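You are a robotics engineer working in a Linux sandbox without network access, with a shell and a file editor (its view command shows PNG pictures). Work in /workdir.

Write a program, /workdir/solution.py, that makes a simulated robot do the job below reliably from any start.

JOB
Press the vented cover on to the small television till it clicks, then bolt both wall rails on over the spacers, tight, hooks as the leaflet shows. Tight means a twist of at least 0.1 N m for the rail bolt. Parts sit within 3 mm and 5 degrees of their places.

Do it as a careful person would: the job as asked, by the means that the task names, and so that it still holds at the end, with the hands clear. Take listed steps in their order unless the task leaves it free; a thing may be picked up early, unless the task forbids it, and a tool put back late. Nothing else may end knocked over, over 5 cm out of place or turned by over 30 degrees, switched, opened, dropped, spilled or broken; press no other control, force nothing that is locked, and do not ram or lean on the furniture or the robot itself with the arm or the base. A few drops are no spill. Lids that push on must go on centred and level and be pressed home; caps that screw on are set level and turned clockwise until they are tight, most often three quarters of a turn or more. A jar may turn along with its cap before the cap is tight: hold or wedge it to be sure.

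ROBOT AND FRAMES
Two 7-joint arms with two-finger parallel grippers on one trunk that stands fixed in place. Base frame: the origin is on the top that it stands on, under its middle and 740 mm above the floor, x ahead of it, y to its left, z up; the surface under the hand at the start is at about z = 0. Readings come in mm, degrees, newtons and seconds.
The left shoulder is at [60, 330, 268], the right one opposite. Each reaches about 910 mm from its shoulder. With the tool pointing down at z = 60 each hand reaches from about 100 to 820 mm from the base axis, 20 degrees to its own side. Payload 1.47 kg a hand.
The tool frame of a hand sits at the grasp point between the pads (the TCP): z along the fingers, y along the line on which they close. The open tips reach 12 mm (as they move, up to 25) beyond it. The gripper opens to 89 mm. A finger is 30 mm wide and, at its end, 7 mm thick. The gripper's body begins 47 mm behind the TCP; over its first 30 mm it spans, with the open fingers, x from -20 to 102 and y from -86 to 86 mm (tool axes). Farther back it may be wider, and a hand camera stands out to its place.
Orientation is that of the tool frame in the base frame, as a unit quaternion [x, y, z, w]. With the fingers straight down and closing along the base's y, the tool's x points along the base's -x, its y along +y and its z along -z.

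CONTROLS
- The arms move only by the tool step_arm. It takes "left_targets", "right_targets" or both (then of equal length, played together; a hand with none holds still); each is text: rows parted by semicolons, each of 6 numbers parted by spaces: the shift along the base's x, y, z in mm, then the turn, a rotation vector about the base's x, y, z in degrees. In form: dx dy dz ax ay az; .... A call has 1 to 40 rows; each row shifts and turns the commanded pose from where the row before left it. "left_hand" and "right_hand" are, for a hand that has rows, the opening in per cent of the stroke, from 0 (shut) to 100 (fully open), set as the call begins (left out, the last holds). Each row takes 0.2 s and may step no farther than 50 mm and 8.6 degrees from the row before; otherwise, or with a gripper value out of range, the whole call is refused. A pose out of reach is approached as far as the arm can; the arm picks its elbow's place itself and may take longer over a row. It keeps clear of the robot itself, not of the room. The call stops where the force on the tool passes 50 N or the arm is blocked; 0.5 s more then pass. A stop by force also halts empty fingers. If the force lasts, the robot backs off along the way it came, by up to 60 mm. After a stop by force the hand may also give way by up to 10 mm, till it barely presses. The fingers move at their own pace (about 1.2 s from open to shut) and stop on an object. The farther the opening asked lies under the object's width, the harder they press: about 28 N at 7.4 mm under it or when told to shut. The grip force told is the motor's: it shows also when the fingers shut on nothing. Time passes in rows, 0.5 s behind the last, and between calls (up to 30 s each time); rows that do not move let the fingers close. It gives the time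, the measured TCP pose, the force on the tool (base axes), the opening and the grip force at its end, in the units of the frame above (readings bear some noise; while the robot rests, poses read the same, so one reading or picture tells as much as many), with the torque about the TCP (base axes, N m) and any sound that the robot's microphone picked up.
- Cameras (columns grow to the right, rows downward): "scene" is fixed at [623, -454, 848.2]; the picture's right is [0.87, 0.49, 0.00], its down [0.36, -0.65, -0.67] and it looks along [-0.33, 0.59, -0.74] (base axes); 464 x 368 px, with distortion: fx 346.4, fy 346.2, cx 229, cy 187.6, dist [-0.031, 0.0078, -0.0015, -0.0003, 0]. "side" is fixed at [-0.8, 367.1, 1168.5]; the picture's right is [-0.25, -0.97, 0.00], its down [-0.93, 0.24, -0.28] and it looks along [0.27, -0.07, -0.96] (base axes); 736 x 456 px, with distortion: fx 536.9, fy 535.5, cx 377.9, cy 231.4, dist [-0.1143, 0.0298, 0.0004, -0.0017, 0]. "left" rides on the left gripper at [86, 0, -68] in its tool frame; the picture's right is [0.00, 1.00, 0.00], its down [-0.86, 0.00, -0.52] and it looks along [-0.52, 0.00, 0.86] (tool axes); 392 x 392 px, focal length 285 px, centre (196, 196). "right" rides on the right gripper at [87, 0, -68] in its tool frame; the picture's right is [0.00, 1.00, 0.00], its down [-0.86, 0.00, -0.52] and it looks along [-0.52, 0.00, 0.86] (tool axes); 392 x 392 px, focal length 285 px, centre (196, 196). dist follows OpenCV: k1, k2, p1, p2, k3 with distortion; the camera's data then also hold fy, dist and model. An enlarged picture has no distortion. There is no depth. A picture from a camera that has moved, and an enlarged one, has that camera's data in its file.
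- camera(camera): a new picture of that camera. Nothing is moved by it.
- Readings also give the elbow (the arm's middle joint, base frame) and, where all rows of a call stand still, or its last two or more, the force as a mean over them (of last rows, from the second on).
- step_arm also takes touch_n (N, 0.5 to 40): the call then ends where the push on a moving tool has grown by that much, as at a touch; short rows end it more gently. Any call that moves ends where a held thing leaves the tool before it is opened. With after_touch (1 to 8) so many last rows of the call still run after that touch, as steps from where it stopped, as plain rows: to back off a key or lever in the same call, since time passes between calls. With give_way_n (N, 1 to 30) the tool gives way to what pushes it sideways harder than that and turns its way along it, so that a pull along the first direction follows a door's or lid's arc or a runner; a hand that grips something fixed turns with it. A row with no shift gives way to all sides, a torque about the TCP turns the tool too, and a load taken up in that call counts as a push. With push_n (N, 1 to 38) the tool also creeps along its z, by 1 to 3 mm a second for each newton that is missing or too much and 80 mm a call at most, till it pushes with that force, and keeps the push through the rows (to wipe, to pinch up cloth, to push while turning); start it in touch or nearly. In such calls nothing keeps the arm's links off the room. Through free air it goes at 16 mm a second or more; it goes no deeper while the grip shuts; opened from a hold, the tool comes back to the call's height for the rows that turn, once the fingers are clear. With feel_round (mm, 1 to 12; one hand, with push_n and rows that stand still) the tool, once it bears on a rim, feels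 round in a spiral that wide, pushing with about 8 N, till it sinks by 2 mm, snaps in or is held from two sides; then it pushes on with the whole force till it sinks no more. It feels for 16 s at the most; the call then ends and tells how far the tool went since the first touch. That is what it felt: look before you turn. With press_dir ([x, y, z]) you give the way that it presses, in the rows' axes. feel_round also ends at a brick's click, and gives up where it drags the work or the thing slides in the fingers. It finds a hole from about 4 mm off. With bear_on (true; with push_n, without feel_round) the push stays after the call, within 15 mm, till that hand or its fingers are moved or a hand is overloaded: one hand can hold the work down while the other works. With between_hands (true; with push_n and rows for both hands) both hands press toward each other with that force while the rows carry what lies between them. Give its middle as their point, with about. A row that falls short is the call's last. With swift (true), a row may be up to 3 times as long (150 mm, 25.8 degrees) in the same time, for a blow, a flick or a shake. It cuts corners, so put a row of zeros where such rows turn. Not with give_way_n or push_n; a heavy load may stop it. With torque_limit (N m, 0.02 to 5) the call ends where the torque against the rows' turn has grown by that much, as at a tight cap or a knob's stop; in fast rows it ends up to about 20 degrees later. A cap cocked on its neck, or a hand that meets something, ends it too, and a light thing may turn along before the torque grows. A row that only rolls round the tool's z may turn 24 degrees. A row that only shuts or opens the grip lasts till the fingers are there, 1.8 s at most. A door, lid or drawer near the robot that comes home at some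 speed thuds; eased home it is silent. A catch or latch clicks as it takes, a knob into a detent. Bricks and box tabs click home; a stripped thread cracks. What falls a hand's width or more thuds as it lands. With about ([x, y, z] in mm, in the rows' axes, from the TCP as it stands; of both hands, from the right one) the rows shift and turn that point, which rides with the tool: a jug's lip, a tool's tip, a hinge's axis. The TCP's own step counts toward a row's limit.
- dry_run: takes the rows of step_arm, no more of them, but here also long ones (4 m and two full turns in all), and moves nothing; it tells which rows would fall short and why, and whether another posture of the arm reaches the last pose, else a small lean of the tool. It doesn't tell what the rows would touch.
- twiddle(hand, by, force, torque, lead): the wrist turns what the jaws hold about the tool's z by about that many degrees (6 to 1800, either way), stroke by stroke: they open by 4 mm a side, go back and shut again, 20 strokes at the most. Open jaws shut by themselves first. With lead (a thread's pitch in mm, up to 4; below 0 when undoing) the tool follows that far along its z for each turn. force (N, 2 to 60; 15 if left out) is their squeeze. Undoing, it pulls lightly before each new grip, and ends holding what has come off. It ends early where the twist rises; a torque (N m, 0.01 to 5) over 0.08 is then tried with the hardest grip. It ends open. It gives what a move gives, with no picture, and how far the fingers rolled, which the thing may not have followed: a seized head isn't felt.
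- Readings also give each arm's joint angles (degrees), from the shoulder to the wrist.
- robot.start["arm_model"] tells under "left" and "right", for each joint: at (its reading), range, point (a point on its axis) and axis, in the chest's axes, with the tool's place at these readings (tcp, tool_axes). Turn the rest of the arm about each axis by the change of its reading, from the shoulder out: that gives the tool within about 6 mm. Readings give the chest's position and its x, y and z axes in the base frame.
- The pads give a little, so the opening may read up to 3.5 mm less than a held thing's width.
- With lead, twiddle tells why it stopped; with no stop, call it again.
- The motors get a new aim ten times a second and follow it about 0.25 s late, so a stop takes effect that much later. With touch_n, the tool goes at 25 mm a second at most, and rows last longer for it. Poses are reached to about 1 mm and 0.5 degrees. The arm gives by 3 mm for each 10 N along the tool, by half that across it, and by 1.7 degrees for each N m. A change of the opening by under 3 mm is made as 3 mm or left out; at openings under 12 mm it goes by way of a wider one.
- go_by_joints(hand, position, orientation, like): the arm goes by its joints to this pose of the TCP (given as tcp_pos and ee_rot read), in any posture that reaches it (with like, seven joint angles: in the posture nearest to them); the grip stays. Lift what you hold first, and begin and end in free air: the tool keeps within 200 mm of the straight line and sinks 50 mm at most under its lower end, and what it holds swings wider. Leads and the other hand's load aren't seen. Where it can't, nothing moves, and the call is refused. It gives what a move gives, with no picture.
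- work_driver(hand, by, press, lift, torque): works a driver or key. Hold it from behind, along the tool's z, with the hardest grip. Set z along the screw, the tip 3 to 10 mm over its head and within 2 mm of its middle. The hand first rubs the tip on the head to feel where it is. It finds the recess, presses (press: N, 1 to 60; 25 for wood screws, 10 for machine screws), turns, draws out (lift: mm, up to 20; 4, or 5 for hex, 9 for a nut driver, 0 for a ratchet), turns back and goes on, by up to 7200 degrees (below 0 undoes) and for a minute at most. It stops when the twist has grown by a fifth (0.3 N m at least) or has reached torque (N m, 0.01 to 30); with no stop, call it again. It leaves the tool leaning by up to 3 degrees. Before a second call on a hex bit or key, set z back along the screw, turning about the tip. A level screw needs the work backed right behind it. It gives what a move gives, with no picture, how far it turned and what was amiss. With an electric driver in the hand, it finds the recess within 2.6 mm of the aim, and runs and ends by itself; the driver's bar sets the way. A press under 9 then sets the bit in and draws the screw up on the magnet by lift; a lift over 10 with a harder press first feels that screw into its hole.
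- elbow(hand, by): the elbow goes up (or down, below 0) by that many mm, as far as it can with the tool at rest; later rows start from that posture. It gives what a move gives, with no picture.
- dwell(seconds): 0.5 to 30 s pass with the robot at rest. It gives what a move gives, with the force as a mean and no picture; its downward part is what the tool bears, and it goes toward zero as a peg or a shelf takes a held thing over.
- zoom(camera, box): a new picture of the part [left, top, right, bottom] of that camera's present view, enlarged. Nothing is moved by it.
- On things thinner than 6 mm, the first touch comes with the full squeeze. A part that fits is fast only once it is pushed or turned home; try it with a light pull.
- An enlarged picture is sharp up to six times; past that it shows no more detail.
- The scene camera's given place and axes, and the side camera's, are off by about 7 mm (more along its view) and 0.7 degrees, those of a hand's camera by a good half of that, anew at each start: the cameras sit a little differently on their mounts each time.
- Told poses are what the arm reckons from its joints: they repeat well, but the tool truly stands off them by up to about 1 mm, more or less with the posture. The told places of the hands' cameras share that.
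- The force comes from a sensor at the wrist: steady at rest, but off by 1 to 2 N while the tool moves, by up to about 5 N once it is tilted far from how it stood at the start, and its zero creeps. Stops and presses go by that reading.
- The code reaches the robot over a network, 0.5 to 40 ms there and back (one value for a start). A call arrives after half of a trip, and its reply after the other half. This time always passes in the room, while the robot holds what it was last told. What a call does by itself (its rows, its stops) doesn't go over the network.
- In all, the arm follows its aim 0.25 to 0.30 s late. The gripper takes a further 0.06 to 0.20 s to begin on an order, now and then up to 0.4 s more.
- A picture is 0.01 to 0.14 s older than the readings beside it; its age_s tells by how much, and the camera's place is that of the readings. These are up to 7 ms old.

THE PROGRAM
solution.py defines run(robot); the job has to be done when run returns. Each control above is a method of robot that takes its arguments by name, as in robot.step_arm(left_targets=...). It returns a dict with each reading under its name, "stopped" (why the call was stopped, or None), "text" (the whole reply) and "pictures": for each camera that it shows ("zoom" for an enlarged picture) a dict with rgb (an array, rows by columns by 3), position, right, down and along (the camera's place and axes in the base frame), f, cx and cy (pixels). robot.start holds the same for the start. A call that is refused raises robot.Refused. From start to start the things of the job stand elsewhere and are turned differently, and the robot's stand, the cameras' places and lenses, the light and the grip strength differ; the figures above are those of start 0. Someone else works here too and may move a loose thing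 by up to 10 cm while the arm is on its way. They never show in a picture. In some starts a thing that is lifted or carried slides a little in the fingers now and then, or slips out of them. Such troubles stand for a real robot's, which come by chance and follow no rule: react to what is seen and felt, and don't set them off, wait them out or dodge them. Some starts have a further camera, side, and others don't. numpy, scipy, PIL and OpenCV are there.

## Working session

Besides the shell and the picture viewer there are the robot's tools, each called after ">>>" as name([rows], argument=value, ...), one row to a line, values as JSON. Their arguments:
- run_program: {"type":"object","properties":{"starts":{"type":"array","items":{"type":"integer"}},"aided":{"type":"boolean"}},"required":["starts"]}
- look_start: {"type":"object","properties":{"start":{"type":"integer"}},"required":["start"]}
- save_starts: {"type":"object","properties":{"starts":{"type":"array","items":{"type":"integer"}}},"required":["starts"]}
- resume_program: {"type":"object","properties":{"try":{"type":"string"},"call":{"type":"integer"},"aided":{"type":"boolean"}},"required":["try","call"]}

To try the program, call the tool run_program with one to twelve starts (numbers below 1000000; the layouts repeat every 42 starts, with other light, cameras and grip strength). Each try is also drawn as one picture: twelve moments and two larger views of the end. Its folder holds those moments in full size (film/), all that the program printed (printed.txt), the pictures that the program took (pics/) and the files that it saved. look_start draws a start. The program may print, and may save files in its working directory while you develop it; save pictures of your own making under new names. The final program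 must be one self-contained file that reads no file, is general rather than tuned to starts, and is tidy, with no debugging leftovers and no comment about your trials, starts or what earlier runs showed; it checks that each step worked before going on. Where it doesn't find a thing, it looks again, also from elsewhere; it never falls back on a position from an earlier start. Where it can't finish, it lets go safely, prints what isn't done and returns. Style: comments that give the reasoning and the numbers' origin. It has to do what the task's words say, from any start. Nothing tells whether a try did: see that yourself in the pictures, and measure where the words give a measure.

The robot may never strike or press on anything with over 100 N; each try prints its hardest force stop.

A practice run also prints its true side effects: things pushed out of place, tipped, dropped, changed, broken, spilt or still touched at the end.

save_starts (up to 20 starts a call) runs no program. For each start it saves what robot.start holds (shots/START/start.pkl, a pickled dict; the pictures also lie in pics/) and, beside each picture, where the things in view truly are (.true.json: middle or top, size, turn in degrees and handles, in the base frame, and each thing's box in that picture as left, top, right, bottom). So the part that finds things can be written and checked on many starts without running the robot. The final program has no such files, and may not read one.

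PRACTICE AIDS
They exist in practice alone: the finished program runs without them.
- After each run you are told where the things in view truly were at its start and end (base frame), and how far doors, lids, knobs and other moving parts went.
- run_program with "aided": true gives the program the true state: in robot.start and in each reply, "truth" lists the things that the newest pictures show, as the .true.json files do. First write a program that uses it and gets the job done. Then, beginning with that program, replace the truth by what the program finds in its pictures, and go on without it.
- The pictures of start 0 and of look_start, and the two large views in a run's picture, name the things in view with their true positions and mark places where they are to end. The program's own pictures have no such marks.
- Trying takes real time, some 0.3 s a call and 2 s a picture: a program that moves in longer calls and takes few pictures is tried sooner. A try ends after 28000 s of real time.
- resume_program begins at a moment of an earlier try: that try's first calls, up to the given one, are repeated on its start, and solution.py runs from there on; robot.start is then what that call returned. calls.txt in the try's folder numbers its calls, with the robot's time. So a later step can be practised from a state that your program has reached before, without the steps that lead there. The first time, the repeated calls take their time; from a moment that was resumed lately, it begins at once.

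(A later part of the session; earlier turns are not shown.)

```bash
cd /workdir; cat src/p0_head.py src/p1_geom.py
```

```text
"""Fit the vented cover, four spacers, two wall rails and four bolts to a small television.

The order is the leaflet's: cover (pressed till it snaps), spacers, rails with their hooks toward
the top of the set, bolts, and last the electric driver, which then goes back into its block.

All is found with the two hand cameras, which are first calibrated on the television's four brass
bosses. Each part is measured before it is gripped, again in the fingers, and again where it ends.

Units are mm, degrees and newtons. Sizes of parts and furniture were measured in camera pictures;
those of the hand and its limits come from the robot's description.
"""
from dataclasses import dataclass, field, replace

import cv2
import numpy as np
from scipy import ndimage
from scipy.optimize import least_squares
from scipy.sparse.csgraph import dijkstra
from scipy.spatial.transform import Rotation


class Trouble(Exception):
    """A step did not work; the caller may try it another way."""


# ------------------------------------------------------------------------------------ geometry

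UP = np.array([0.0, 0.0, 1.0])


def norm(v):
    return np.linalg.norm(v, axis=-1)


def wrap(degrees, period=360.0):
    return (degrees + period / 2) % period - period / 2


def bearing(v):
    return np.degrees(np.arctan2(v[..., 1], v[..., 0]))


def spin(axis, degrees):
    """Rotation matrices about a unit axis, one for each angle."""
    k = np.cross(np.eye(3), axis)
    a = np.radians(np.asarray(degrees, float))[..., None, None]
    return np.eye(3) + np.sin(a) * k + (1 - np.cos(a)) * (k @ k)


def down(yaw, pitch=0.0):
    """Tool axes with the fingers down and the camera looking toward `yaw`.

    The fingers always close level. A positive pitch raises the camera over them.
    """
    return spin(UP, yaw) @ spin([0, 1, 0], pitch) @ np.diag([-1.0, 1.0, -1.0])


def grid(*axes):
    """All combinations of the given values, one column for each axis."""
    return [a.ravel() for a in np.meshgrid(*axes, indexing="ij")]


@dataclass
class Pose:
    p: np.ndarray
    R: np.ndarray = field(default_factory=lambda: np.eye(3))

    def __post_init__(self):
        self.p = np.array(self.p, float)

    def __call__(self, points):
        return np.asarray(points, float) @ self.R.T + self.p

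    def __mul__(self, other):
        return Pose(self(other.p), self.R @ other.R)

    def inverse(self):
        return Pose(-self.p @ self.R, self.R.T)

    def shifted(self, by):
        return Pose(self.p + by, self.R)

    @property
    def yaw(self):
        return float(bearing(self.R[:, 0]))

    @property
    def tilt(self):
        return float(np.degrees(np.arccos(min(1.0, self.R[2, 2]))))


def nudge(v):
    """A pose from a shift and a rotation vector in degrees."""
    return Pose(v[:3], Rotation.from_rotvec(v[3:6], degrees=True).as_matrix())


def level(x, y, z=0.0, yaw=0.0):
    return Pose([x, y, z], spin(UP, yaw))


def turn_between(start, end):
    """The rotation vector, in degrees, that takes one set of axes to another."""
    return Rotation.from_matrix(end @ start.T).as_rotvec(degrees=True)


# ---------------------------------------------------------------------------- arm and hand model

STROKE = 88.8
CAMERA_PLACE = np.array([86.7, 0.0, -68.2])
CAMERA_AXES = np.array([[0, 1, 0], [-0.856, 0, -0.517], [-0.517, 0, 0.856]]).T
WRIST_REACH = 645.0     # shoulder to wrist is 649 with the elbow straight, where control is poor
JOINT_MARGIN = 4.0


def finger_reach(opening):
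    """How far the tips stand beyond the TCP: 12 open, 25 shut, as they swing on 55 mm links."""
    return np.sqrt(55.0**2 - (35.5 - (STROKE - opening) / 2) ** 2) - 30.0


def hand_balls(opening):
    """The hand as balls (x, y, z, radius) in the tool frame; the first 32 are the fingers."""
    tip, half = finger_reach(opening), opening / 2
    balls = [(x, s * (half + 3.5), tip - back, 3.5)
             for s in (-1, 1) for back in (3.5, 10) for x in np.linspace(-11.5, 11.5, 5)]
    balls += [(x, s * (half + 6), tip - back, 6.5)
              for s in (-1, 1) for back in (19, 31) for x in (-9, 0, 9)]
    for s in (-1, 1):
        balls += [(0, s * (half + 10), tip - 48, 16), (0, s * (half + 22), -48, 20),
                  (0, s * 18, -85, 40), (0, s * 18, -120, 40)]
    balls += [(-25, 0, -105, 28), (*CAMERA_PLACE, 24), (58, 0, -100, 20),
              (0, 0, -170, 50), (0, 0, -215, 55)]
    return np.array(balls)


class Chain:
    """Kinematics of one arm, for many postures at once."""

    def __init__(self, start, side):
        model = start["arm_model"][side]
        chest = Pose(start["chest position"], np.array(start["chest axes"]).T)
        self.zero = np.array(model["at"])
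        self.low, self.high = np.array(model["range"]).T
        self.low[1] = -75.0     # leaning back farther folds the hand on to the shoulder
        self.points = chest(model["point"])
        self.axes = np.array(model["axis"]) @ chest.R.T
        self.axes /= norm(self.axes)[:, None]
        self.tool = chest * Pose(model["tcp"], np.array(model["tool_axes"]).T)
        self.shoulder = self.points[1]

    def forward(self, q):
        """Tool places and axes, and each joint's point and axis."""
        q = np.atleast_2d(q)
        R, t = np.tile(np.eye(3), (len(q), 1, 1)), np.zeros((len(q), 3))
        points, axes = [], []
        for i in range(7):
            points.append(R @ self.points[i] + t)
            axes.append(R @ self.axes[i])
            R = R @ spin(self.axes[i], q[:, i] - self.zero[i])
            t = points[i] - R @ self.points[i]
        return R @ self.tool.p + t, R @ self.tool.R, np.stack(points, 1), np.stack(axes, 1)

    def pose(self, q):
        p, R, _, _ = self.forward(q)
        return Pose(p[0], R[0])

    def solve(self, p, R, q, rounds=25):
        """Damped least squares from q, the way the arm's own controller moves; (q, reached)."""
        q = np.array(np.atleast_2d(q))
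        low, high = self.low + JOINT_MARGIN, self.high - JOINT_MARGIN
        free = np.ones_like(q)
        for _ in range(rounds):
            tcp, axes, points, joints = self.forward(q)
            # 200 mm for a radian weighs a turn like the shift that it gives the wrist.
            miss = np.c_[p - tcp, 100 * np.cross(axes, R, axis=-2).sum(-1)]
            if norm(miss).max() < 0.05:
                break
            J = np.concatenate([np.cross(joints, tcp[:, None] - points), 200 * joints], -1)
            push = np.linalg.solve((J * free[..., None]).mT @ J + 60 * np.eye(6), miss[..., None])
            wish = np.degrees(J @ push)[..., 0]
            step = wish * free
            q = np.clip(q + step * (20 / np.maximum(20, abs(step).max(1)))[:, None], low, high)
            free = np.where((q <= low) & (wish < 0) | (q >= high) & (wish > 0), 0.0, 1.0)
        facing = (axes * R).sum((-1, -2)) > 2.9
        return q, (norm(miss) < 0.5) & facing & (norm(points[:, 4] - self.shoulder) < WRIST_REACH)

    def postures(self, p, R, swivel=0.0):
        """Solve from a plain elbow-up posture that faces each target, the elbow swung aside."""
        q = np.tile([0.0, -10.0, swivel, 120.0, 0.0, 70.0, 0.0], (len(p), 1))
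        wrist = p - 150 * R[..., 2]
        ahead = self.forward(q[0])[0][0] - self.shoulder
        q[:, 0] = wrap(bearing(wrist - self.shoulder) - bearing(ahead)) * self.axes[0, 2]
        _, axes, _, joints = self.forward(q)
        roll = np.arctan2((np.cross(axes[..., 1], R[..., 1]) * joints[:, 6]).sum(-1),
                          (axes[..., 1] * R[..., 1]).sum(-1))
        q[:, 6] = np.degrees(roll)
        return self.solve(p, R, q)

    def strain(self, q):
        """A cost that grows near the joints' ends, with a twisted arm and at full stretch."""
        room = np.minimum(q - self.low, self.high - q)
        stretch = norm(self.forward(q)[2][:, 4] - self.shoulder)
        return ((np.maximum(0, 18 - room) ** 2).sum(-1) / 100 + abs(q[:, [2, 4]]).sum(-1) / 80
                + np.maximum(0, stretch - WRIST_REACH + 30) / 15)

    def balls(self, q, hand):
        """Centres and radii of the balls that stand for the hand and, last six, the links."""
        tcp, axes, points, _ = self.forward(q)
        shoulder, elbow, wrist = points[:, 1], points[:, 3], points[:, 4]
        links = [(2 * shoulder + elbow) / 3, (shoulder + 2 * elbow) / 3, elbow,
                 (2 * elbow + wrist) / 3, (elbow + 2 * wrist) / 3, wrist]
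        centres = np.concatenate([hand[:, :3] @ axes.mT + tcp[:, None], np.stack(links, 1)], 1)
        return centres, np.r_[hand[:, 3], 80, 80, 115, 75, 70, 90]


def prism(centre, yaw, half_x, half_y, top, rounding=0.0):
    """An obstacle that stands on the table: a box, or with `rounding` a cylinder."""
    return [centre[0], centre[1], yaw, half_x, half_y, rounding, top]


def prism_gaps(points, prisms):
    """The distance from each point to the nearest prism, negative inside."""
    x, y, yaw, half_x, half_y, rounding, top = np.array(prisms, np.float32).T
    px, py, pz = np.moveaxis(points.astype(np.float32), -1, 0)[..., None]
    c, s = np.cos(np.radians(yaw)), np.sin(np.radians(yaw))
    u = abs((px - x) * c + (py - y) * s) - half_x
    v = abs((py - y) * c - (px - x) * s) - half_y
    aside = np.hypot(np.maximum(u, 0), np.maximum(v, 0)) + np.minimum(np.maximum(u, v), 0) - rounding
    above = pz - top
    outside = np.hypot(np.maximum(aside, 0), np.maximum(above, 0))
    return (outside + np.minimum(np.maximum(aside, above), 0)).min(-1)


def ball_gaps(points, balls):
    return (norm(points[..., None, :] - balls[:, :3]) - balls[:, 3]).min(-1)
```

```bash
cd /workdir; cat src/p2_arm.py
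```

```text
# ----------------------------------------------------------------------------------- the things

# Each kind as solids (x, y, half length, half width, rounding, bottom, top) in its own frame, whose
# origin is the middle of its underside. x runs from the cover's label to its vents, along a rail
# to its hook and along the blocks. The driver's origin is its tip.
SHAPES = {
    "cover": [(0, 0, 80, 85, 0, 0, 23), (5, 0, 35, 18, 0, 23, 39)],
    "spacer": [(0, 0, 0, 0, 8, 0, 14)],
    "rail": [(0, 0, 100, 16.9, 0, 0, 2), (0, -16, 99.9, 1, 0, 0.1, 12), (0, 16, 99.9, 1, 0, 0.1, 12),
             (90, 0, 10, 15, 0, 24, 26), (99, 0, 0.9, 14.9, 0, 1, 25)],
    "bolt": [(0, 0, 0, 0, 3, 0, 22), (0, 0, 0, 0, 5.5, 22, 26)],
    "driver": [(0, 0, 21, 21, 0, 90, 220), (0, 0, 8, 34, 0, 95, 110), (0, 0, 0, 0, 4, 0, 90)],
    "tool block": [(0, 0, 53, 35, 0, 0, 70)],
    "bolt block": [(0, 0, 68, 15, 0, 0, 18)],
}
BOSS_TOP = 55.0
BOSSES = np.array([[-50, -50, 0], [50, -50, 0], [-50, 50, 0], [50, 50, 0]], float)
DRIVER_TOP = 226.0      # as it stands in its block, its tip 6 mm over the bench
TRANSIT_GAP = 20.0


@dataclass(eq=False)
class Thing:
    kind: str
    pose: Pose
    shape: list = None
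    fitted: bool = False

    def __post_init__(self):
        self.shape = self.shape or SHAPES[self.kind]

    def solids(self, count=24):
        """The corners of each of its convex solids, in its own frame."""
        a = (np.arange(count) + 0.5) * 2 * np.pi / count
        round_ = np.c_[np.cos(a), np.sin(a)]
        return [np.unique([(*p, z) for p in np.sign(round_) * (length, width) + rounding * round_ + (x, y)
                           for z in (bottom, top)], axis=0)
                for x, y, length, width, rounding, bottom, top in self.shape]

    def points(self):
        """Its corners and the points half way between them, close enough to test for a collision."""
        return np.concatenate([np.unique((s[:, None] + s).reshape(-1, 3) / 2, axis=0) for s in self.solids(4)])

    def middle(self):
        return self.pose([0, 0, max(solid[-1] for solid in self.shape) / 2])

    def prisms(self):
        if self.pose.tilt > 20:
            corners = self.pose(np.concatenate(self.solids()))
            return [prism(self.middle(), 0, 0, 0, corners[:, 2].max(), norm((corners - self.middle())[:, :2]).max())]
        return [prism(self.pose([x, y, 0]), self.pose.yaw, length, width, self.pose.p[2] + top, rounding)
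                for x, y, length, width, rounding, _, top in self.shape]


class Room:
    """What the arms have to keep clear of."""

    def __init__(self):
        self.tv = None      # on the table under the middle of the bosses, x toward the set's top
        self.things = []
        self.surveyed = False
        # The mast between the arms leans back from a clamp at the origin and carries a camera.
        self.mast = np.array([(-0.25 * (z - 120), 0, z, 25) for z in range(120, 760, 40)]
                             + [(-150, 0, 800, 110)])

    def furniture(self):
        prisms = [prism((0, 0), 0, 0, 0, 130, 50)]
        if self.tv is None:     # the driver or the leaflet could be anywhere ahead
            return prisms + [prism((600, 0), 0, 200, 900, 270)]
        # (x, y, half depth, half width, top) from the set: itself on its mat, the leaflet leaning
        # back in four steps, the wall behind the bench and the shelf to its left.
        boxes = [(7, 0, 148, 230, 37), (0, 0, 85, 90, BOSS_TOP)]
        boxes += [(210 + 48 * i, 0, 26, 215, 67 * (i + 1)) for i in range(4)]
        boxes += [(500, 0, 100, 2000, 2000), (-400, 940, 410, 250, 2000)]
        if not self.surveyed:   # the driver could stand anywhere beside it
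            boxes += [(200, side * 450, 160, 180, 230) for side in (-1, 1)]
        return prisms + [prism(self.tv([x, y, 0]), self.tv.yaw, a, b, top) for x, y, a, b, top in boxes]

    def on_bench(self, points, margin=0.0):
        """Which of these points are over the bench top, which is 1210 mm wide, the set midway."""
        x, y, _ = np.moveaxis(self.tv.inverse()(points), -1, 0)
        return (abs(y) < 605 - margin) & (x < 360 - margin) & (points[..., 0] > -40 + margin)

    def prisms(self, ignore=()):
        return self.furniture() + [p for t in self.things if t not in ignore for p in t.prisms()]


# ------------------------------------------------------------------------------------- the arms

class Link:
    """Passes calls to the robot and keeps its newest readings."""

    def __init__(self, robot):
        self.robot = robot
        self.readings = dict(robot.start)

    def __call__(self, control, **arguments):
        try:
            reply = getattr(self.robot, control)(**arguments)
        except self.robot.Refused as refusal:
            raise Trouble(f"{control} was refused: {refusal}") from refusal
        self.readings.update(reply)
        return reply


class Arm:
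    def __init__(self, link, side, room):
        self.link, self.side, self.room = link, side, room
        self.chain = Chain(link.robot.start, side)
        self.base = self.chain.shoulder * [1, 1, 0]
        self.other = None
        self.aim = self.pose            # the commanded pose, from which rows count
        self.camera_error = np.zeros(6)
        self.calibrated = False
        self.held = None                # the thing in the fingers
        self.grip = None                # and its pose in the tool frame
        self.parked = False

    def read(self, name):
        return np.array(self.link.readings[f"{self.side}_{name}"], float)

    @property
    def pose(self):
        return Pose(self.read("tcp_pos"), Rotation.from_quat(self.read("ee_rot")).as_matrix())

    @property
    def q(self):
        return self.read("joint angles")

    @property
    def opening(self):
        return float(self.read("opening"))

    # Clearance and routes

    def column(self):
        return [prism(self.base, 0, 0, 0, 14, 64), prism(self.base, 0, 0, 0, 230, 47)]

    def body(self):
        """The whole arm as balls, where it is now."""
        centres, radii = self.chain.balls(self.q, hand_balls(self.opening)[32:])
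        return np.r_[np.c_[centres[0], radii], [(*self.chain.shoulder, 110)]]

    def gaps(self, q, opening=None, ignore=(), snug=False, with_other=True):
        """For each posture the least gap between arm, hand or load and anything else.

        With `snug` the hand is at work: its load may touch, and the fingers' gaps count fourfold.
        """
        hand = hand_balls(self.opening if opening is None else opening)
        if self.held and not snug:
            corners = self.grip(self.held.points())
            hand = np.r_[hand, np.c_[corners, np.zeros(len(corners))]]
        centres, radii = self.chain.balls(q, hand)
        prisms = self.room.prisms([self.held, *ignore]) + self.other.column()
        gap = prism_gaps(centres, prisms)
        far = np.r_[self.room.mast, self.other.body()] if with_other else self.room.mast
        gap[:, 32:] = np.minimum(gap[:, 32:], ball_gaps(centres[:, 32:], far))
        gap[:, 32:] = np.minimum(gap[:, 32:], centres[:, 32:, 2])
        own = np.minimum(prism_gaps(centres[:, :-6], self.column()),
                         norm(centres[:, :-6] - self.chain.shoulder) - 80)
        gap[:, :-6] = np.minimum(gap[:, :-6], own)
        gap -= radii
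        gap[:, :32] *= 4 if snug else 1
        return gap.min(1)

    def postures(self, p, R, swivels=(0, -50, 50), **clearance):
        """The best posture for each pose and its cost, which is infinite where there is none."""
        best, costs = np.zeros((len(p), 7)), np.full(len(p), np.inf)
        for swivel in swivels:
            todo = np.flatnonzero(costs > 1.0)
            if not len(todo):
                break
            q, reached = self.chain.postures(p[todo], R[todo], swivel)
            todo, q = todo[reached], q[reached]
            if len(todo):
                gap = self.gaps(q, with_other=False, **clearance)
                cost = np.where(gap > 6, self.chain.strain(q) + np.maximum(0, 30 - gap) / 10, np.inf)
                better = cost < costs[todo]
                best[todo[better]], costs[todo[better]] = q[better], cost[better]
        return best, costs

    def is_free(self, start, end, need):
        steps = int(abs(end - start).max() / 2.5) + 2
        return self.gaps(np.linspace(start, end, steps)).min() >= need

    def route(self, goal):
        """Postures that lead to `goal`, by way of raised ones where the straight way is not free."""
        ends = np.array([self.q, goal])
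        needs = np.minimum(TRANSIT_GAP, self.gaps(ends) - 2)
        if self.is_free(*ends, needs.min()):
            return [goal]
        tcp, axes, _, _ = self.chain.forward(ends)
        end, rise, pull = grid([0, 1], [50, 120, 220], [0, 0.3, -0.4])
        raised = tcp[end] + rise[:, None] * UP + pull[:, None] * (self.base - tcp[end]) * [1, 1, 0]
        near, near_ok = self.chain.solve(raised, axes[end], ends[end])
        share, j2, j4 = grid(np.linspace(0, 1, 4), [-45, -20, 5], [100, 125, 145])
        between = ends[0] + share[:, None] * (ends[1] - ends[0])
        between[:, 1:6] = np.c_[j2, 0 * j2, j4, 0 * j2, 180 - j4 - j2]   # fingers down
        nodes = np.r_[near[near_ok], between]
        nodes = np.r_[ends, nodes[self.gaps(nodes) > TRANSIT_GAP]]
        needs = np.r_[needs, np.full(len(nodes) - 2, TRANSIT_GAP)]
        lengths = norm((nodes[:, None] - nodes) * [1, 1.5, 1, 1, 0.6, 0.6, 0.2]) + 20
        lengths[0, 1] = lengths[1, 0] = np.inf
        free = set()
        for _ in range(300):
            distance, before = dijkstra(lengths, indices=1, return_predecessors=True)
            if np.isinf(distance[0]):
                break
            path = [0]
            while path[-1] != 1:
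                path.append(before[path[-1]])
            for a, b in zip(path, path[1:]):
                if (a, b) not in free and not self.is_free(nodes[a], nodes[b], min(needs[[a, b]])):
                    lengths[a, b] = lengths[b, a] = np.inf
                    break
                free.add((a, b))
            else:
                return list(nodes[path[1:]])
        raise Trouble(f"the {self.side} arm has no free way")

    # Moves

    def travel(self, goal):
        """Go to a posture through free air, in pieces short enough to stay on the checked line."""
        self.parked = False
        for waypoint in self.route(goal):
            pieces = int(abs(waypoint - self.q)[:6].max() / 60) + 1
            for q in np.linspace(self.q, waypoint, pieces + 1)[1:]:
                pose = self.chain.pose(q)
                reply = self.link("go_by_joints", hand=self.side, position=pose.p.tolist(), like=q.tolist(),
                                  orientation=Rotation.from_matrix(pose.R).as_quat().tolist())
                self.aim = self.pose if reply["stopped"] else pose
                if reply["stopped"]:
                    raise Trouble(f"the {self.side} arm was stopped: {reply['stopped']}")

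    def step(self, rows, opening=None, **options):
        """Play rows of step_arm and keep track of the commanded pose."""
        self.parked = False
        options[f"{self.side}_targets"] = ";".join(" ".join(f"{v:.3f}" for v in row) for row in rows)
        if opening is not None:
            options[f"{self.side}_hand"] = float(np.clip(100 * opening / STROKE, 0, 100))
        reply = self.link("step_arm", **options)
        total = np.sum(rows, 0)
        self.aim = Pose(self.aim.p + total[:3], nudge(total).R @ self.aim.R)
        if reply["stopped"] or "push_n" in options or norm(self.aim.p - self.pose.p) > 15:
            self.aim = self.pose
        return reply

    def move(self, target, stride=35.0, **options):
        """Go straight to a pose, by `stride` mm a row at most, and come to rest there."""
        whole = np.r_[target.p - self.aim.p, turn_between(self.aim.R, target.R)]
        count = int(min(38, max(norm(whole[:3]) / stride, norm(whole[3:]) / 8) + 1))
        return self.step([whole / count] * count + [np.zeros(6)], **options)

    def settle(self, target):
        """Go to a pose and trim what friction in the joints leaves, which is up to 0.7 mm."""
        self.move(target)
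        for _ in range(4):
            miss = target.p - self.pose.p
            if norm(miss[:2]) < 0.3:
                break
            self.step([[*(0.8 * miss), 0, 0, 0], np.zeros(6)])

    def rise(self, height, **options):
        return self.move(self.aim.shifted(height * UP), **options)

    def set_opening(self, opening):
        return self.step([np.zeros(6)], opening)

    def park(self):
        """Fold the arm up high, turned as far from the middle of the bench as the shelf allows."""
        if self.parked:
            return
        turns = np.array([75.0, 50, 25, 0]) * np.sign(self.base[1])
        if self.room.tv is None and self.side == "left":
            turns = turns[-1:]      # the shelf's place is not known yet
        q, costs = self.postures(self.base + spin(UP, turns) @ [250, 0, 450], down(turns + 180), [0])
        self.travel(q[np.argmin(costs - abs(turns) / 100)])
        self.parked = True

    # Pictures

    def camera(self, tool=None):
        """The camera's pose (x right, y down, z along its view) for a tool pose."""
        return (tool or self.pose) * Pose(CAMERA_PLACE, CAMERA_AXES) * nudge(self.camera_error)

    def picture(self, box):
        data = self.link("zoom", camera=self.side, box=[int(v) for v in box])["pictures"]["zoom"]
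        # The picture's axes are told to more digits than the tool's quaternion.
        u, _, vt = np.linalg.svd(np.array([data["right"], data["down"], data["along"]]).T @ CAMERA_AXES.T)
        tool = Pose(self.read("tcp_pos"), u @ vt)
        centre = np.array([data["cx"], data["cy"]]) - 0.5       # told for pixel corners
        return Shot(data["rgb"].astype(np.float32), data["f"], centre, tool, self.camera(tool))

    def look(self, target, width):
        """An enlarged picture of about `width` mm round a point."""
        x, y, depth = self.camera().inverse()(target)
        half = int(np.clip(FOCAL * width / depth / 2, 33, PICTURE / 2))     # sharp up to six times
        corner = np.clip(np.round(FOCAL * np.array([x, y]) / depth + PICTURE / 2 - half), 0, PICTURE - 2 * half)
        return self.picture([*corner, *(corner + 2 * half)])

    def panorama(self):
        """The whole view at twice the resolution, put together from its quarters."""
        half = PICTURE // 2
        shots = [self.picture([x, y, x + half, y + half]) for y in (0, half) for x in (0, half)]
        # Each quarter has an exposure of its own, so match them along their seams.
        a, b, c, d = (shot.rgb for shot in shots)
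        upper = np.hstack([a, b * a[:, -2:].sum() / b[:, :2].sum()])
        lower = np.hstack([c, d * c[:, -2:].sum() / d[:, :2].sum()])
        return replace(shots[0], rgb=np.vstack([upper, lower * upper[-2:].sum() / lower[:2].sum()]))


def viewpoints(target, distance, yaw, pitch):
    """Tool places and axes from which the camera looks at a point."""
    R = down(yaw, pitch)
    return target - R @ CAMERA_PLACE - (R @ CAMERA_AXES[:, 2]) * np.asarray(distance)[..., None], R
```

```bash
cd /workdir; cat src/p3_vis.py src/p4_bench.py
```

```text
# --------------------------------------------------------------------------------------- vision

PICTURE = 392
FOCAL = 284.6


@dataclass
class Shot:
    rgb: np.ndarray
    f: float
    centre: np.ndarray
    tool: Pose
    camera: Pose

    def project(self, points):
        v = (points - self.camera.p) @ self.camera.R
        return self.f * v[..., :2] / np.maximum(v[..., 2:], 1e-3) + self.centre

    def on_plane(self, pixels, z):
        """Where the rays through these pixels meet the level plane at height z."""
        flat = (np.asarray(pixels, float) - self.centre) / self.f
        rays = np.concatenate([flat, np.ones_like(flat[..., :1])], -1) @ self.camera.R.T
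        return self.camera.p + rays * ((z - self.camera.p[2]) / np.minimum(rays[..., 2:], -1e-3))

    def pixel_size(self, points):
        return norm(points - self.camera.p) / self.f

    def shows(self, points, border=3):
        pixels = self.project(points)
        return ((pixels > border) & (pixels < len(self.rgb) - 1 - border)).all(-1)

    def sample(self, pixels, image=None):
        """The picture's values at these pixels, NaN outside it."""
        image = self.rgb if image is None else image
        return cv2.remap(image, np.clip(pixels, -9, 9999).astype(np.float32), None, cv2.INTER_LINEAR,
                         borderValue=(np.nan,) * 3)

    def plan(self, frame, half, cell, image=None):
        """The level plane of `frame` as seen from straight above, and each cell's place."""
        steps = np.arange(-half, half + cell / 2, cell)
        places = frame(np.stack(np.meshgrid(steps, steps, [0.0], indexing="ij"), -1)[:, :, 0])
        return self.sample(self.project(places), image), places


# An outline is an array of edge points: place, tangent and polarity. Tangents run anticlockwise
# round a patch that is lighter (+1) or darker (-1) than its surroundings, or just different (0).

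def circle(radius, centre, polarity, count=40, arc=(0, 360)):
    a = np.radians(np.linspace(*arc, count, endpoint=False))
    c, s = np.cos(a), np.sin(a)
    return np.c_[radius * np.c_[c, s, 0 * a] + centre, -s, c, 0 * a, np.full(count, polarity)]


def line(start, end, polarity, count=12):
    along = np.subtract(end, start) / norm(np.subtract(end, start))
    return np.c_[np.linspace(start, end, count), np.tile([*along, polarity], (count, 1))]


def oblong(x, half_x, half_y, z, polarity, spacing=3.0):
    """The sides of a rectangle on the x axis, without its corners, which may be rounded."""
    corners = np.array([(x + i * half_x, j * half_y, z) for i, j in ((1, -1), (1, 1), (-1, 1), (-1, -1))])
    return np.concatenate([line(0.8 * a + 0.2 * b, 0.2 * a + 0.8 * b, polarity, int(0.6 * norm(b - a) / spacing) + 2)
                           for a, b in zip(corners, np.roll(corners, -1, 0))])


def find_edges(shot, image, pose, outline, reach):
    """Look `reach` mm to both sides of each outline point for the clearest edge.

    Gives the pixels found, the normals there, mm for a pixel, and which points found an edge.
    """
    points = pose(outline[:, :3])
    pixels = shot.project(points)
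    tangents = shot.project(points + 0.1 * outline[:, 3:6] @ pose.R.T) - pixels
    normals = tangents[:, ::-1] * [-1, 1] / (norm(tangents)[:, None] + 1e-9)     # point outward
    size = shot.pixel_size(points)
    offsets = np.maximum(reach / size, 2.5)[:, None] * np.linspace(-1, 1, 41)
    line_up = pixels[:, None] + offsets[..., None] * normals[:, None]
    inner, outer = (shot.sample(line_up + side * 1.5 * normals[:, None], image) for side in (-1, 1))
    polarity = outline[:, 6:]
    step = np.where(polarity == 0, norm(inner - outer) / 1.7, polarity * (inner - outer).mean(-1))
    step = np.nan_to_num(step, nan=0.0)
    best = (step * (1 - 0.5 * np.linspace(-1, 1, 41) ** 2))[:, 1:-1].argmax(1) + 1
    rows = np.arange(len(best))
    before, peak, after = (step[rows, best + k] for k in (-1, 0, 1))
    between = np.clip(0.5 * (after - before) / np.maximum(2 * peak - before - after, 1e-6), -1, 1)
    offset = offsets[rows, best] + between * (offsets[:, 1] - offsets[:, 0])
    clear = peak > 2.5 + 0.05 * np.nan_to_num(inner[rows, best].mean(-1))      # over the grain
    return pixels + offset[:, None] * normals, normals, size, clear


def fit(shot, outline, start, freedom, reach, slack=0.2):
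    """Move an outline on to a picture's edges; gives its pose and the share of points that agree.

    `freedom` tells how far each of the shifts and turns in the outline's own frame may be off.
    One more unknown takes up the blur, which makes light patches grow.
    """
    image = cv2.GaussianBlur(shot.rgb, (0, 0), 1.0)
    freedom = np.r_[freedom, 0.15]
    free = freedom > 0

    def unpack(x):
        full = np.zeros(7)
        full[free] = x * freedom[free]
        return start * nudge(full), full[6]

    def misses(x):
        pose, growth = unpack(x)
        across = ((shot.project(pose(outline[:, :3])) - pixels) * normals).sum(-1)
        return across * size + growth * outline[:, 6]

    x = np.zeros(free.sum())
    for window in reach * np.array([1, 0.6, 0.3, 0.2]):
        pixels, normals, size, clear = find_edges(shot, image, unpack(x)[0], outline, max(window, 2 * slack))
        scale = max(window / 4, size.mean(), slack / 2)
        x = least_squares(lambda x: np.r_[misses(x)[clear] / scale, x * 0.2], x,
                          loss="cauchy", max_nfev=12).x
    agree = clear & (abs(misses(x)) < np.maximum(slack, 1.2 * size))
    return unpack(x)[0], float(agree.mean())


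def radii(half, cell):
    steps = np.arange(-half, half + cell / 2, cell)
    return np.hypot(steps[:, None], steps)


def mean_over(image, mask):
    return cv2.filter2D(image, -1, mask.astype(np.float32) / mask.sum(), borderType=cv2.BORDER_REPLICATE)


def ring_scores(shot, frame, half, bore, radius, cell=0.7):
    """For each place round `frame`: how much lighter a ring is there than its bore and its rim."""
    view, places = shot.plan(frame, half, cell)
    light = np.log(np.nan_to_num(view[..., :2].mean(-1), nan=60.0) + 10)
    r = radii(cell * np.ceil((radius + 3) / cell), cell)
    ring = mean_over(light, (r > bore + 0.6) & (r < radius - 0.6))
    inner, outer = mean_over(light, r < bore - 0.6), mean_over(light, (r > radius + 0.6) & (r < radius + 3))
    return np.minimum(ring - inner, 2 * (ring - outer)), places


def find_square(scores, places, yaws):
    """The best set of four scores 100 mm apart, as the bosses are; gives its frame and mean score."""
    cell = norm(places[1, 0] - places[0, 0])
    ahead = bearing(places[1, 0] - places[0, 0])
    scores = ndimage.maximum_filter(np.clip(scores, 0, 0.6), 3) + 0.05 * scores
    best = (-np.inf, None)
    for yaw in yaws:
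        offsets = np.round(BOSSES @ spin(UP, yaw).T / cell).astype(int)[:, :2]
        total = sum(ndimage.shift(scores, -offset, order=0) for offset in offsets) / 4
        at = np.unravel_index(total.argmax(), total.shape)
        if total[at] > best[0]:
            best = (total[at], level(*places[at], ahead + yaw))
    return best[1], best[0]


def find_board(shot):
    """The middle of the green circuit board in the set's open bay, or None."""
    view, places = shot.plan(level(350, 0, 45), 420, 3)
    red, green, blue = np.moveaxis(np.nan_to_num(view), -1, 0)
    share = ndimage.uniform_filter(((green > 1.2 * red + 3) & (green > blue)).astype(float), 27)
    if share.max() < 0.25:      # it is 62 by 125 mm and fills over half of this 81 mm window
        return None
    patches = ndimage.label(share > 0.6 * share.max())[0]
    return places[patches == patches.flat[share.argmax()]].mean(0)


BOSS = np.r_[circle(8.25, 0, 1), circle(2.6, 0, -1, 20)]


def calibrate(sightings, tv):
    """Fit the camera's mounting error and the bosses' place to (shot, boss, pixel) sightings."""
    def misses(x):
        bosses = (tv * level(x[6], x[7], BOSS_TOP + x[8], x[9]))(BOSSES)
        errors = []
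        for shot, boss, pixel in sightings:
            shot.camera = shot.tool * Pose(CAMERA_PLACE, CAMERA_AXES) * nudge(x)
            errors.append((shot.project(bosses[boss]) - pixel) * shot.pixel_size(bosses[boss]))
        # The mount is said to be off by about 4 mm and 0.4 degrees; the bosses' height is known.
        return np.r_[np.ravel(errors), 0.2 * x[:6] / [4, 4, 4, 0.4, 0.4, 0.4], 0.2 * x[8] / 0.3]

    result = least_squares(misses, np.zeros(10), loss="soft_l1", f_scale=0.3)
    x = result.x
    return x[:6], tv * level(x[6], x[7], 0, x[9]), float(np.sqrt(np.mean(result.fun**2)))


# ----------------------------------------------------------------------- finding loose things

def hulls(shot, thing):
    """The outline of each solid of a thing as this camera sees it: (own corners, pixels)."""
    for solid in thing.solids():
        pixels = shot.project(thing.pose(solid)).astype(np.float32)
        order = cv2.convexHull(pixels, clockwise=True, returnPoints=False)[:, 0]
        yield solid[order], pixels[order]


def stencil(shot, thing):
    mask = np.zeros(shot.rgb.shape[:2], np.uint8)
    for _, pixels in hulls(shot, thing):
        cv2.fillConvexPoly(mask, np.round(np.clip(pixels, -2000, 3000) * 8).astype(np.int32), 1, shift=3)
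    return mask > 0


def silhouette(shot, thing, spacing):
    """The outline of a thing against the bench, as a light patch."""
    parts = list(hulls(shot, thing))
    edges = []
    for corners, own in parts:
        for start, end in zip(corners, np.roll(corners, -1, 0)):
            inset = (end - start) / (2 * (count := int(norm(end - start) / spacing) + 1))
            for edge in line(start + inset, end - inset * 0.99, 1, count):
                pixel = shot.project(thing.pose(edge[:3])).tolist()
                if all(other is own or cv2.pointPolygonTest(other, pixel, False) < 0 for _, other in parts):
                    edges.append(edge)
    return np.array(edges)


def rail_slots(polarity):
    return np.concatenate([oblong(x, half, 3.7, 1.5, polarity) for x, half in ((-50, 6), (0, 20), (50, 6))])


def centroid(mask):
    return np.argwhere(mask).mean(0)[::-1]


def lying(kind, yaw):
    """The pose of a toppled spacer or bolt at the origin, its top end toward `yaw`."""
    tilt, height = {"spacer": (90.0, 8.0), "bolt": (83.5, 3.0)}[kind]   # a bolt rests on head and tip
    return level(0, 0, height, yaw) * nudge([0, 0, 0, 0, tilt, 0])


class BenchView:
    """A picture of the bench, in which parts are told from the wood by their colour.

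    Wood has log(red / blue) of about 0.6, in shadow too; black, white and steel parts lie some
    0.4 under that whatever the camera's colour cast. `strange` is 0 on wood and 1 on such parts.
    """

    def __init__(self, shot, room):
        self.shot, self.room = shot, room
        self.logs = np.log(cv2.GaussianBlur(shot.rgb, (0, 0), 1.0) + 6)
        warmth = self.logs[..., 0] - self.logs[..., 2]
        self.ground = shot.on_plane(np.moveaxis(np.indices(warmth.shape)[::-1], 0, -1), 0)
        bench = room.on_bench(self.ground)
        usual = np.clip(np.percentile(warmth[bench], 85), 0.4, 0.9) if bench.any() else 0.6
        wood = (bench & (abs(warmth - usual) < 0.25)).astype(np.float32)
        # The varnish pales where a lamp is mirrored in it, so compare with the wood close by.
        window = (len(warmth) // 5,) * 2
        nearby = (cv2.blur(warmth * wood, window) + 0.02 * (usual - 0.05)) / (cv2.blur(wood, window) + 0.02)
        self.strange = np.clip((nearby - warmth) / 0.38, 0, 1).astype(np.float32)
        yellow = 2 * self.logs[..., 1] - self.logs[..., 0] - self.logs[..., 2]
        self.yellow = (yellow - np.median(yellow[wood > 0] if wood.any() else 0)) * (self.strange < 0.5)

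    def is_gone(self, thing):
        """True where bare wood shows in the place of a thing."""
        if thing.kind not in ("cover", "spacer", "rail", "bolt", "other") or not self.shot.shows(thing.middle(), 12):
            return False
        mask = stencil(self.shot, thing)
        return mask.any() and self.strange[mask].mean() < 0.25

    def refine(self, thing, reach):
        """Fit a thing's outline, leaving it on the bench; gives the pose and how well it agrees."""
        small = thing.kind in ("spacer", "bolt")
        shot = replace(self.shot, rgb=np.dstack([60 * self.strange] * 3))
        frame = level(*thing.middle()[:2])
        own = frame.inverse() * thing.pose
        outline = silhouette(shot, thing, 1.5 if small else 5)
        if thing.kind == "rail":    # wood shows through the slots
            outline = np.r_[outline, rail_slots(-1)]
        outline[:, :3], outline[:, 3:6] = own(outline[:, :3]), outline[:, 3:6] @ own.R.T
        turn = 0 if small and thing.pose.tilt < 20 else 10
        pose, agreement = fit(shot, outline, frame, [reach, reach, 0, 0, 0, turn], reach, slack=0.5 if small else 1.5)
        return pose * own, agreement / max(shot.shows(thing.pose(own.inverse()(outline[:, :3]))).mean(), 0.5)

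    def rectangles(self, image, length, width, least, turns):
        """Places where a rectangle is higher in `image` than a band round it, the best first."""
        cell = 3.0
        middle = self.shot.on_plane([len(image) / 2] * 2, 12)
        half = cell * int(min(520, 0.9 * norm(middle - self.shot.camera.p)) / cell)
        view, places = self.shot.plan(level(*middle), half, cell, image.astype(np.float32))
        known = np.isfinite(view)
        steps = np.arange(-42, 43) * cell
        best, best_yaw = np.zeros(view.shape), np.zeros(view.shape)
        for yaw in np.arange(0, turns, 3):
            c, s = np.cos(np.radians(yaw)), np.sin(np.radians(yaw))
            out = np.maximum(abs(steps[:, None] * c + steps * s) - length / 2, abs(steps * c - steps[:, None] * s) - width / 2)
            score = (mean_over(np.where(known, view, 0), out < -2)
                     - mean_over(np.where(known, view, 0.5 * least), (out > 3) & (out < 12)))
            best_yaw[score > best], best = yaw, np.maximum(best, score)
        best *= self.room.on_bench(places) & (prism_gaps(places, self.room.furniture()) > 0)
        while best.max() > least:
            at = np.unravel_index(best.argmax(), best.shape)
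            yield level(*places[at][:2], 0, best_yaw[at])
            u, v, _ = np.moveaxis(level(*places[at], best_yaw[at]).inverse()(places), -1, 0)
            best[(abs(u) < length) & (abs(v) < width)] = 0

    def lightness(self, pose, x, z, half):
        """The mean log brightness of a small level patch of a thing."""
        view, _ = self.shot.plan(pose * level(x, 0, z), half, 1.0, self.logs)
        return view.mean() if np.isfinite(view).all() else np.nan

    def covers(self):
        """The cover; of its four possible turns the right one has the pale label at x = -58."""
        for pose in self.rectangles(self.strange, 165, 165, 0.55, 90):
            turns = [pose * level(0, 0, 0, yaw) for yaw in (0, 90, 180, 270)]
            labels = np.array([self.lightness(turn, -56, 23, 8) for turn in turns])
            if np.isfinite(labels).all() and labels.max() > np.sort(labels)[-2] + 0.15:
                pose, agreement = self.refine(Thing("cover", turns[labels.argmax()]), 14)
                if agreement > 0.55:
                    yield Thing("cover", pose)

    def rails(self):
        """The rails; the end with the steel hook is the lighter one."""
        for pose in self.rectangles(self.strange, 200, 36, 0.55, 180):
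            turns = [pose, pose * level(0, 0, 0, 180)]
            hooks = np.array([self.lightness(turn, 90, 26, 5) for turn in turns])
            if abs(hooks[0] - hooks[1]) > 0.2:
                pose, agreement = self.refine(Thing("rail", turns[hooks.argmax()]), 9)
                if agreement > 0.55:
                    yield Thing("rail", pose)

    def bolt_blocks(self):
        """The bolts' wooden block: yellower than the bench, with four dark holes 34 mm apart."""
        for pose in self.rectangles(self.yellow, 134, 30, 0.03, 180):
            light, _ = self.shot.plan(pose * level(0, 0, 18), 70, 1.0, self.logs[..., 0])
            r = radii(7, 1.0)
            pits = np.nan_to_num(ndimage.minimum_filter(light, footprint=(r > 5.5) & (r < 7)) - light)
            if sum(pits[i:i + 17, 64:77].max() > 0.25 for i in (11, 45, 79, 113)) >= 3:
                yield Thing("bolt block", pose)

    def drivers(self):
        """The electric driver, by the white cross on its blue top, and the block it stands in."""
        blue = (self.logs[..., 2] - self.logs[..., 0] > 0.55) & (self.logs[..., 2] - self.logs[..., 1] > 0.33)
        marks, _ = ndimage.label(ndimage.binary_fill_holes(blue) & ~blue)
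        for mark in np.flatnonzero(np.bincount(marks.ravel())[1:] > 20) + 1:
            points = self.shot.on_plane(np.argwhere(marks == mark)[:, ::-1], DRIVER_TOP)
            middle = points.mean(0)
            arms = (points - middle) @ [1, 1j, 0]
            fourfold = (arms**4).sum() / (abs(arms) ** 4).sum()
            round_it = self.shot.sample(self.shot.project(middle + circle(14, 0, 0)[None, :, :3]), blue.astype(np.float32))
            if 4 < abs(arms).max() < 11 and abs(fourfold) > 0.3 and round_it.mean() > 0.9:
                # The block's long side faces the one who works here.
                yaw = wrap(np.degrees(np.angle(fourfold)) / 4, 90) + 90
                yield Thing("driver", level(*middle[:2], DRIVER_TOP - 220, yaw))

    def patches(self):
        """Strange patches with wood all round them: (mask, middle, area in square mm)."""
        labels, _ = ndimage.label(self.strange > 0.5)
        rim = np.r_[labels[0], labels[-1], labels[:, 0], labels[:, -1]]
        for label in np.setdiff1d(np.flatnonzero(np.bincount(labels.ravel()) > 25), np.r_[0, rim]):
            mask = ndimage.binary_fill_holes(labels == label)
            middle = self.shot.on_plane(centroid(mask), 12)
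            if self.room.on_bench(middle, 5) and prism_gaps(middle, self.room.furniture()) > 0:
                yield mask, middle, mask.sum() * self.shot.pixel_size(middle) ** 2

    def identify(self, mask):
        """The spacer or bolt, standing or lying, whose silhouette covers a patch best, and how well."""
        guesses = [Thing(kind, level(0, 0)) for kind in ("spacer", "bolt")]
        guesses += [Thing("spacer", lying("spacer", yaw)) for yaw in range(0, 180, 10)]
        guesses += [Thing("bolt", lying("bolt", yaw)) for yaw in range(0, 360, 10)]
        aim, scores = centroid(mask), []
        for guess in guesses:
            z = guess.middle()[2]
            guess.pose = guess.pose.shifted(self.shot.on_plane(aim, z) - guess.middle())
            guess.pose = guess.pose.shifted(self.shot.on_plane(aim, z) - self.shot.on_plane(centroid(stencil(self.shot, guess)), z))
            drawn = stencil(self.shot, guess)
            # Things stand until they are upset, and seen from afar a spacer looks alike either way.
            scores.append((drawn & mask).sum() / (drawn | mask).sum() + 0.03 * (guess.pose.tilt < 20))
        return guesses[np.argmax(scores)], max(scores)

    def things(self):
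        """All that is recognised here; what else lies clear of the rest is an obstacle."""
        found = [*self.covers(), *self.rails(), *self.bolt_blocks(), *self.drivers()]
        taken = np.zeros(self.strange.shape, bool)
        for thing in found + [t for t in self.room.things if t.kind in ("driver", "tool block")]:
            taken |= stencil(self.shot, thing)
        for mask, middle, area in self.patches():
            if taken[mask].mean() > 0.2 or area < 60:
                continue
            thing, overlap = self.identify(mask) if area < 520 else (None, 0)
            if overlap < 0.72:
                points = self.shot.on_plane(np.argwhere(mask)[:, ::-1], 12)[:, :2]
                (x, y), (length, width), yaw = cv2.minAreaRect(points.astype(np.float32))
                if max(length, width) > 260 or min(length, width) > 60:
                    continue
                thing = Thing("other", level(x, y, 0, yaw), [(0, 0, length / 2, width / 2, 0, 0, 32)])
            found.append(thing)
        return found
```

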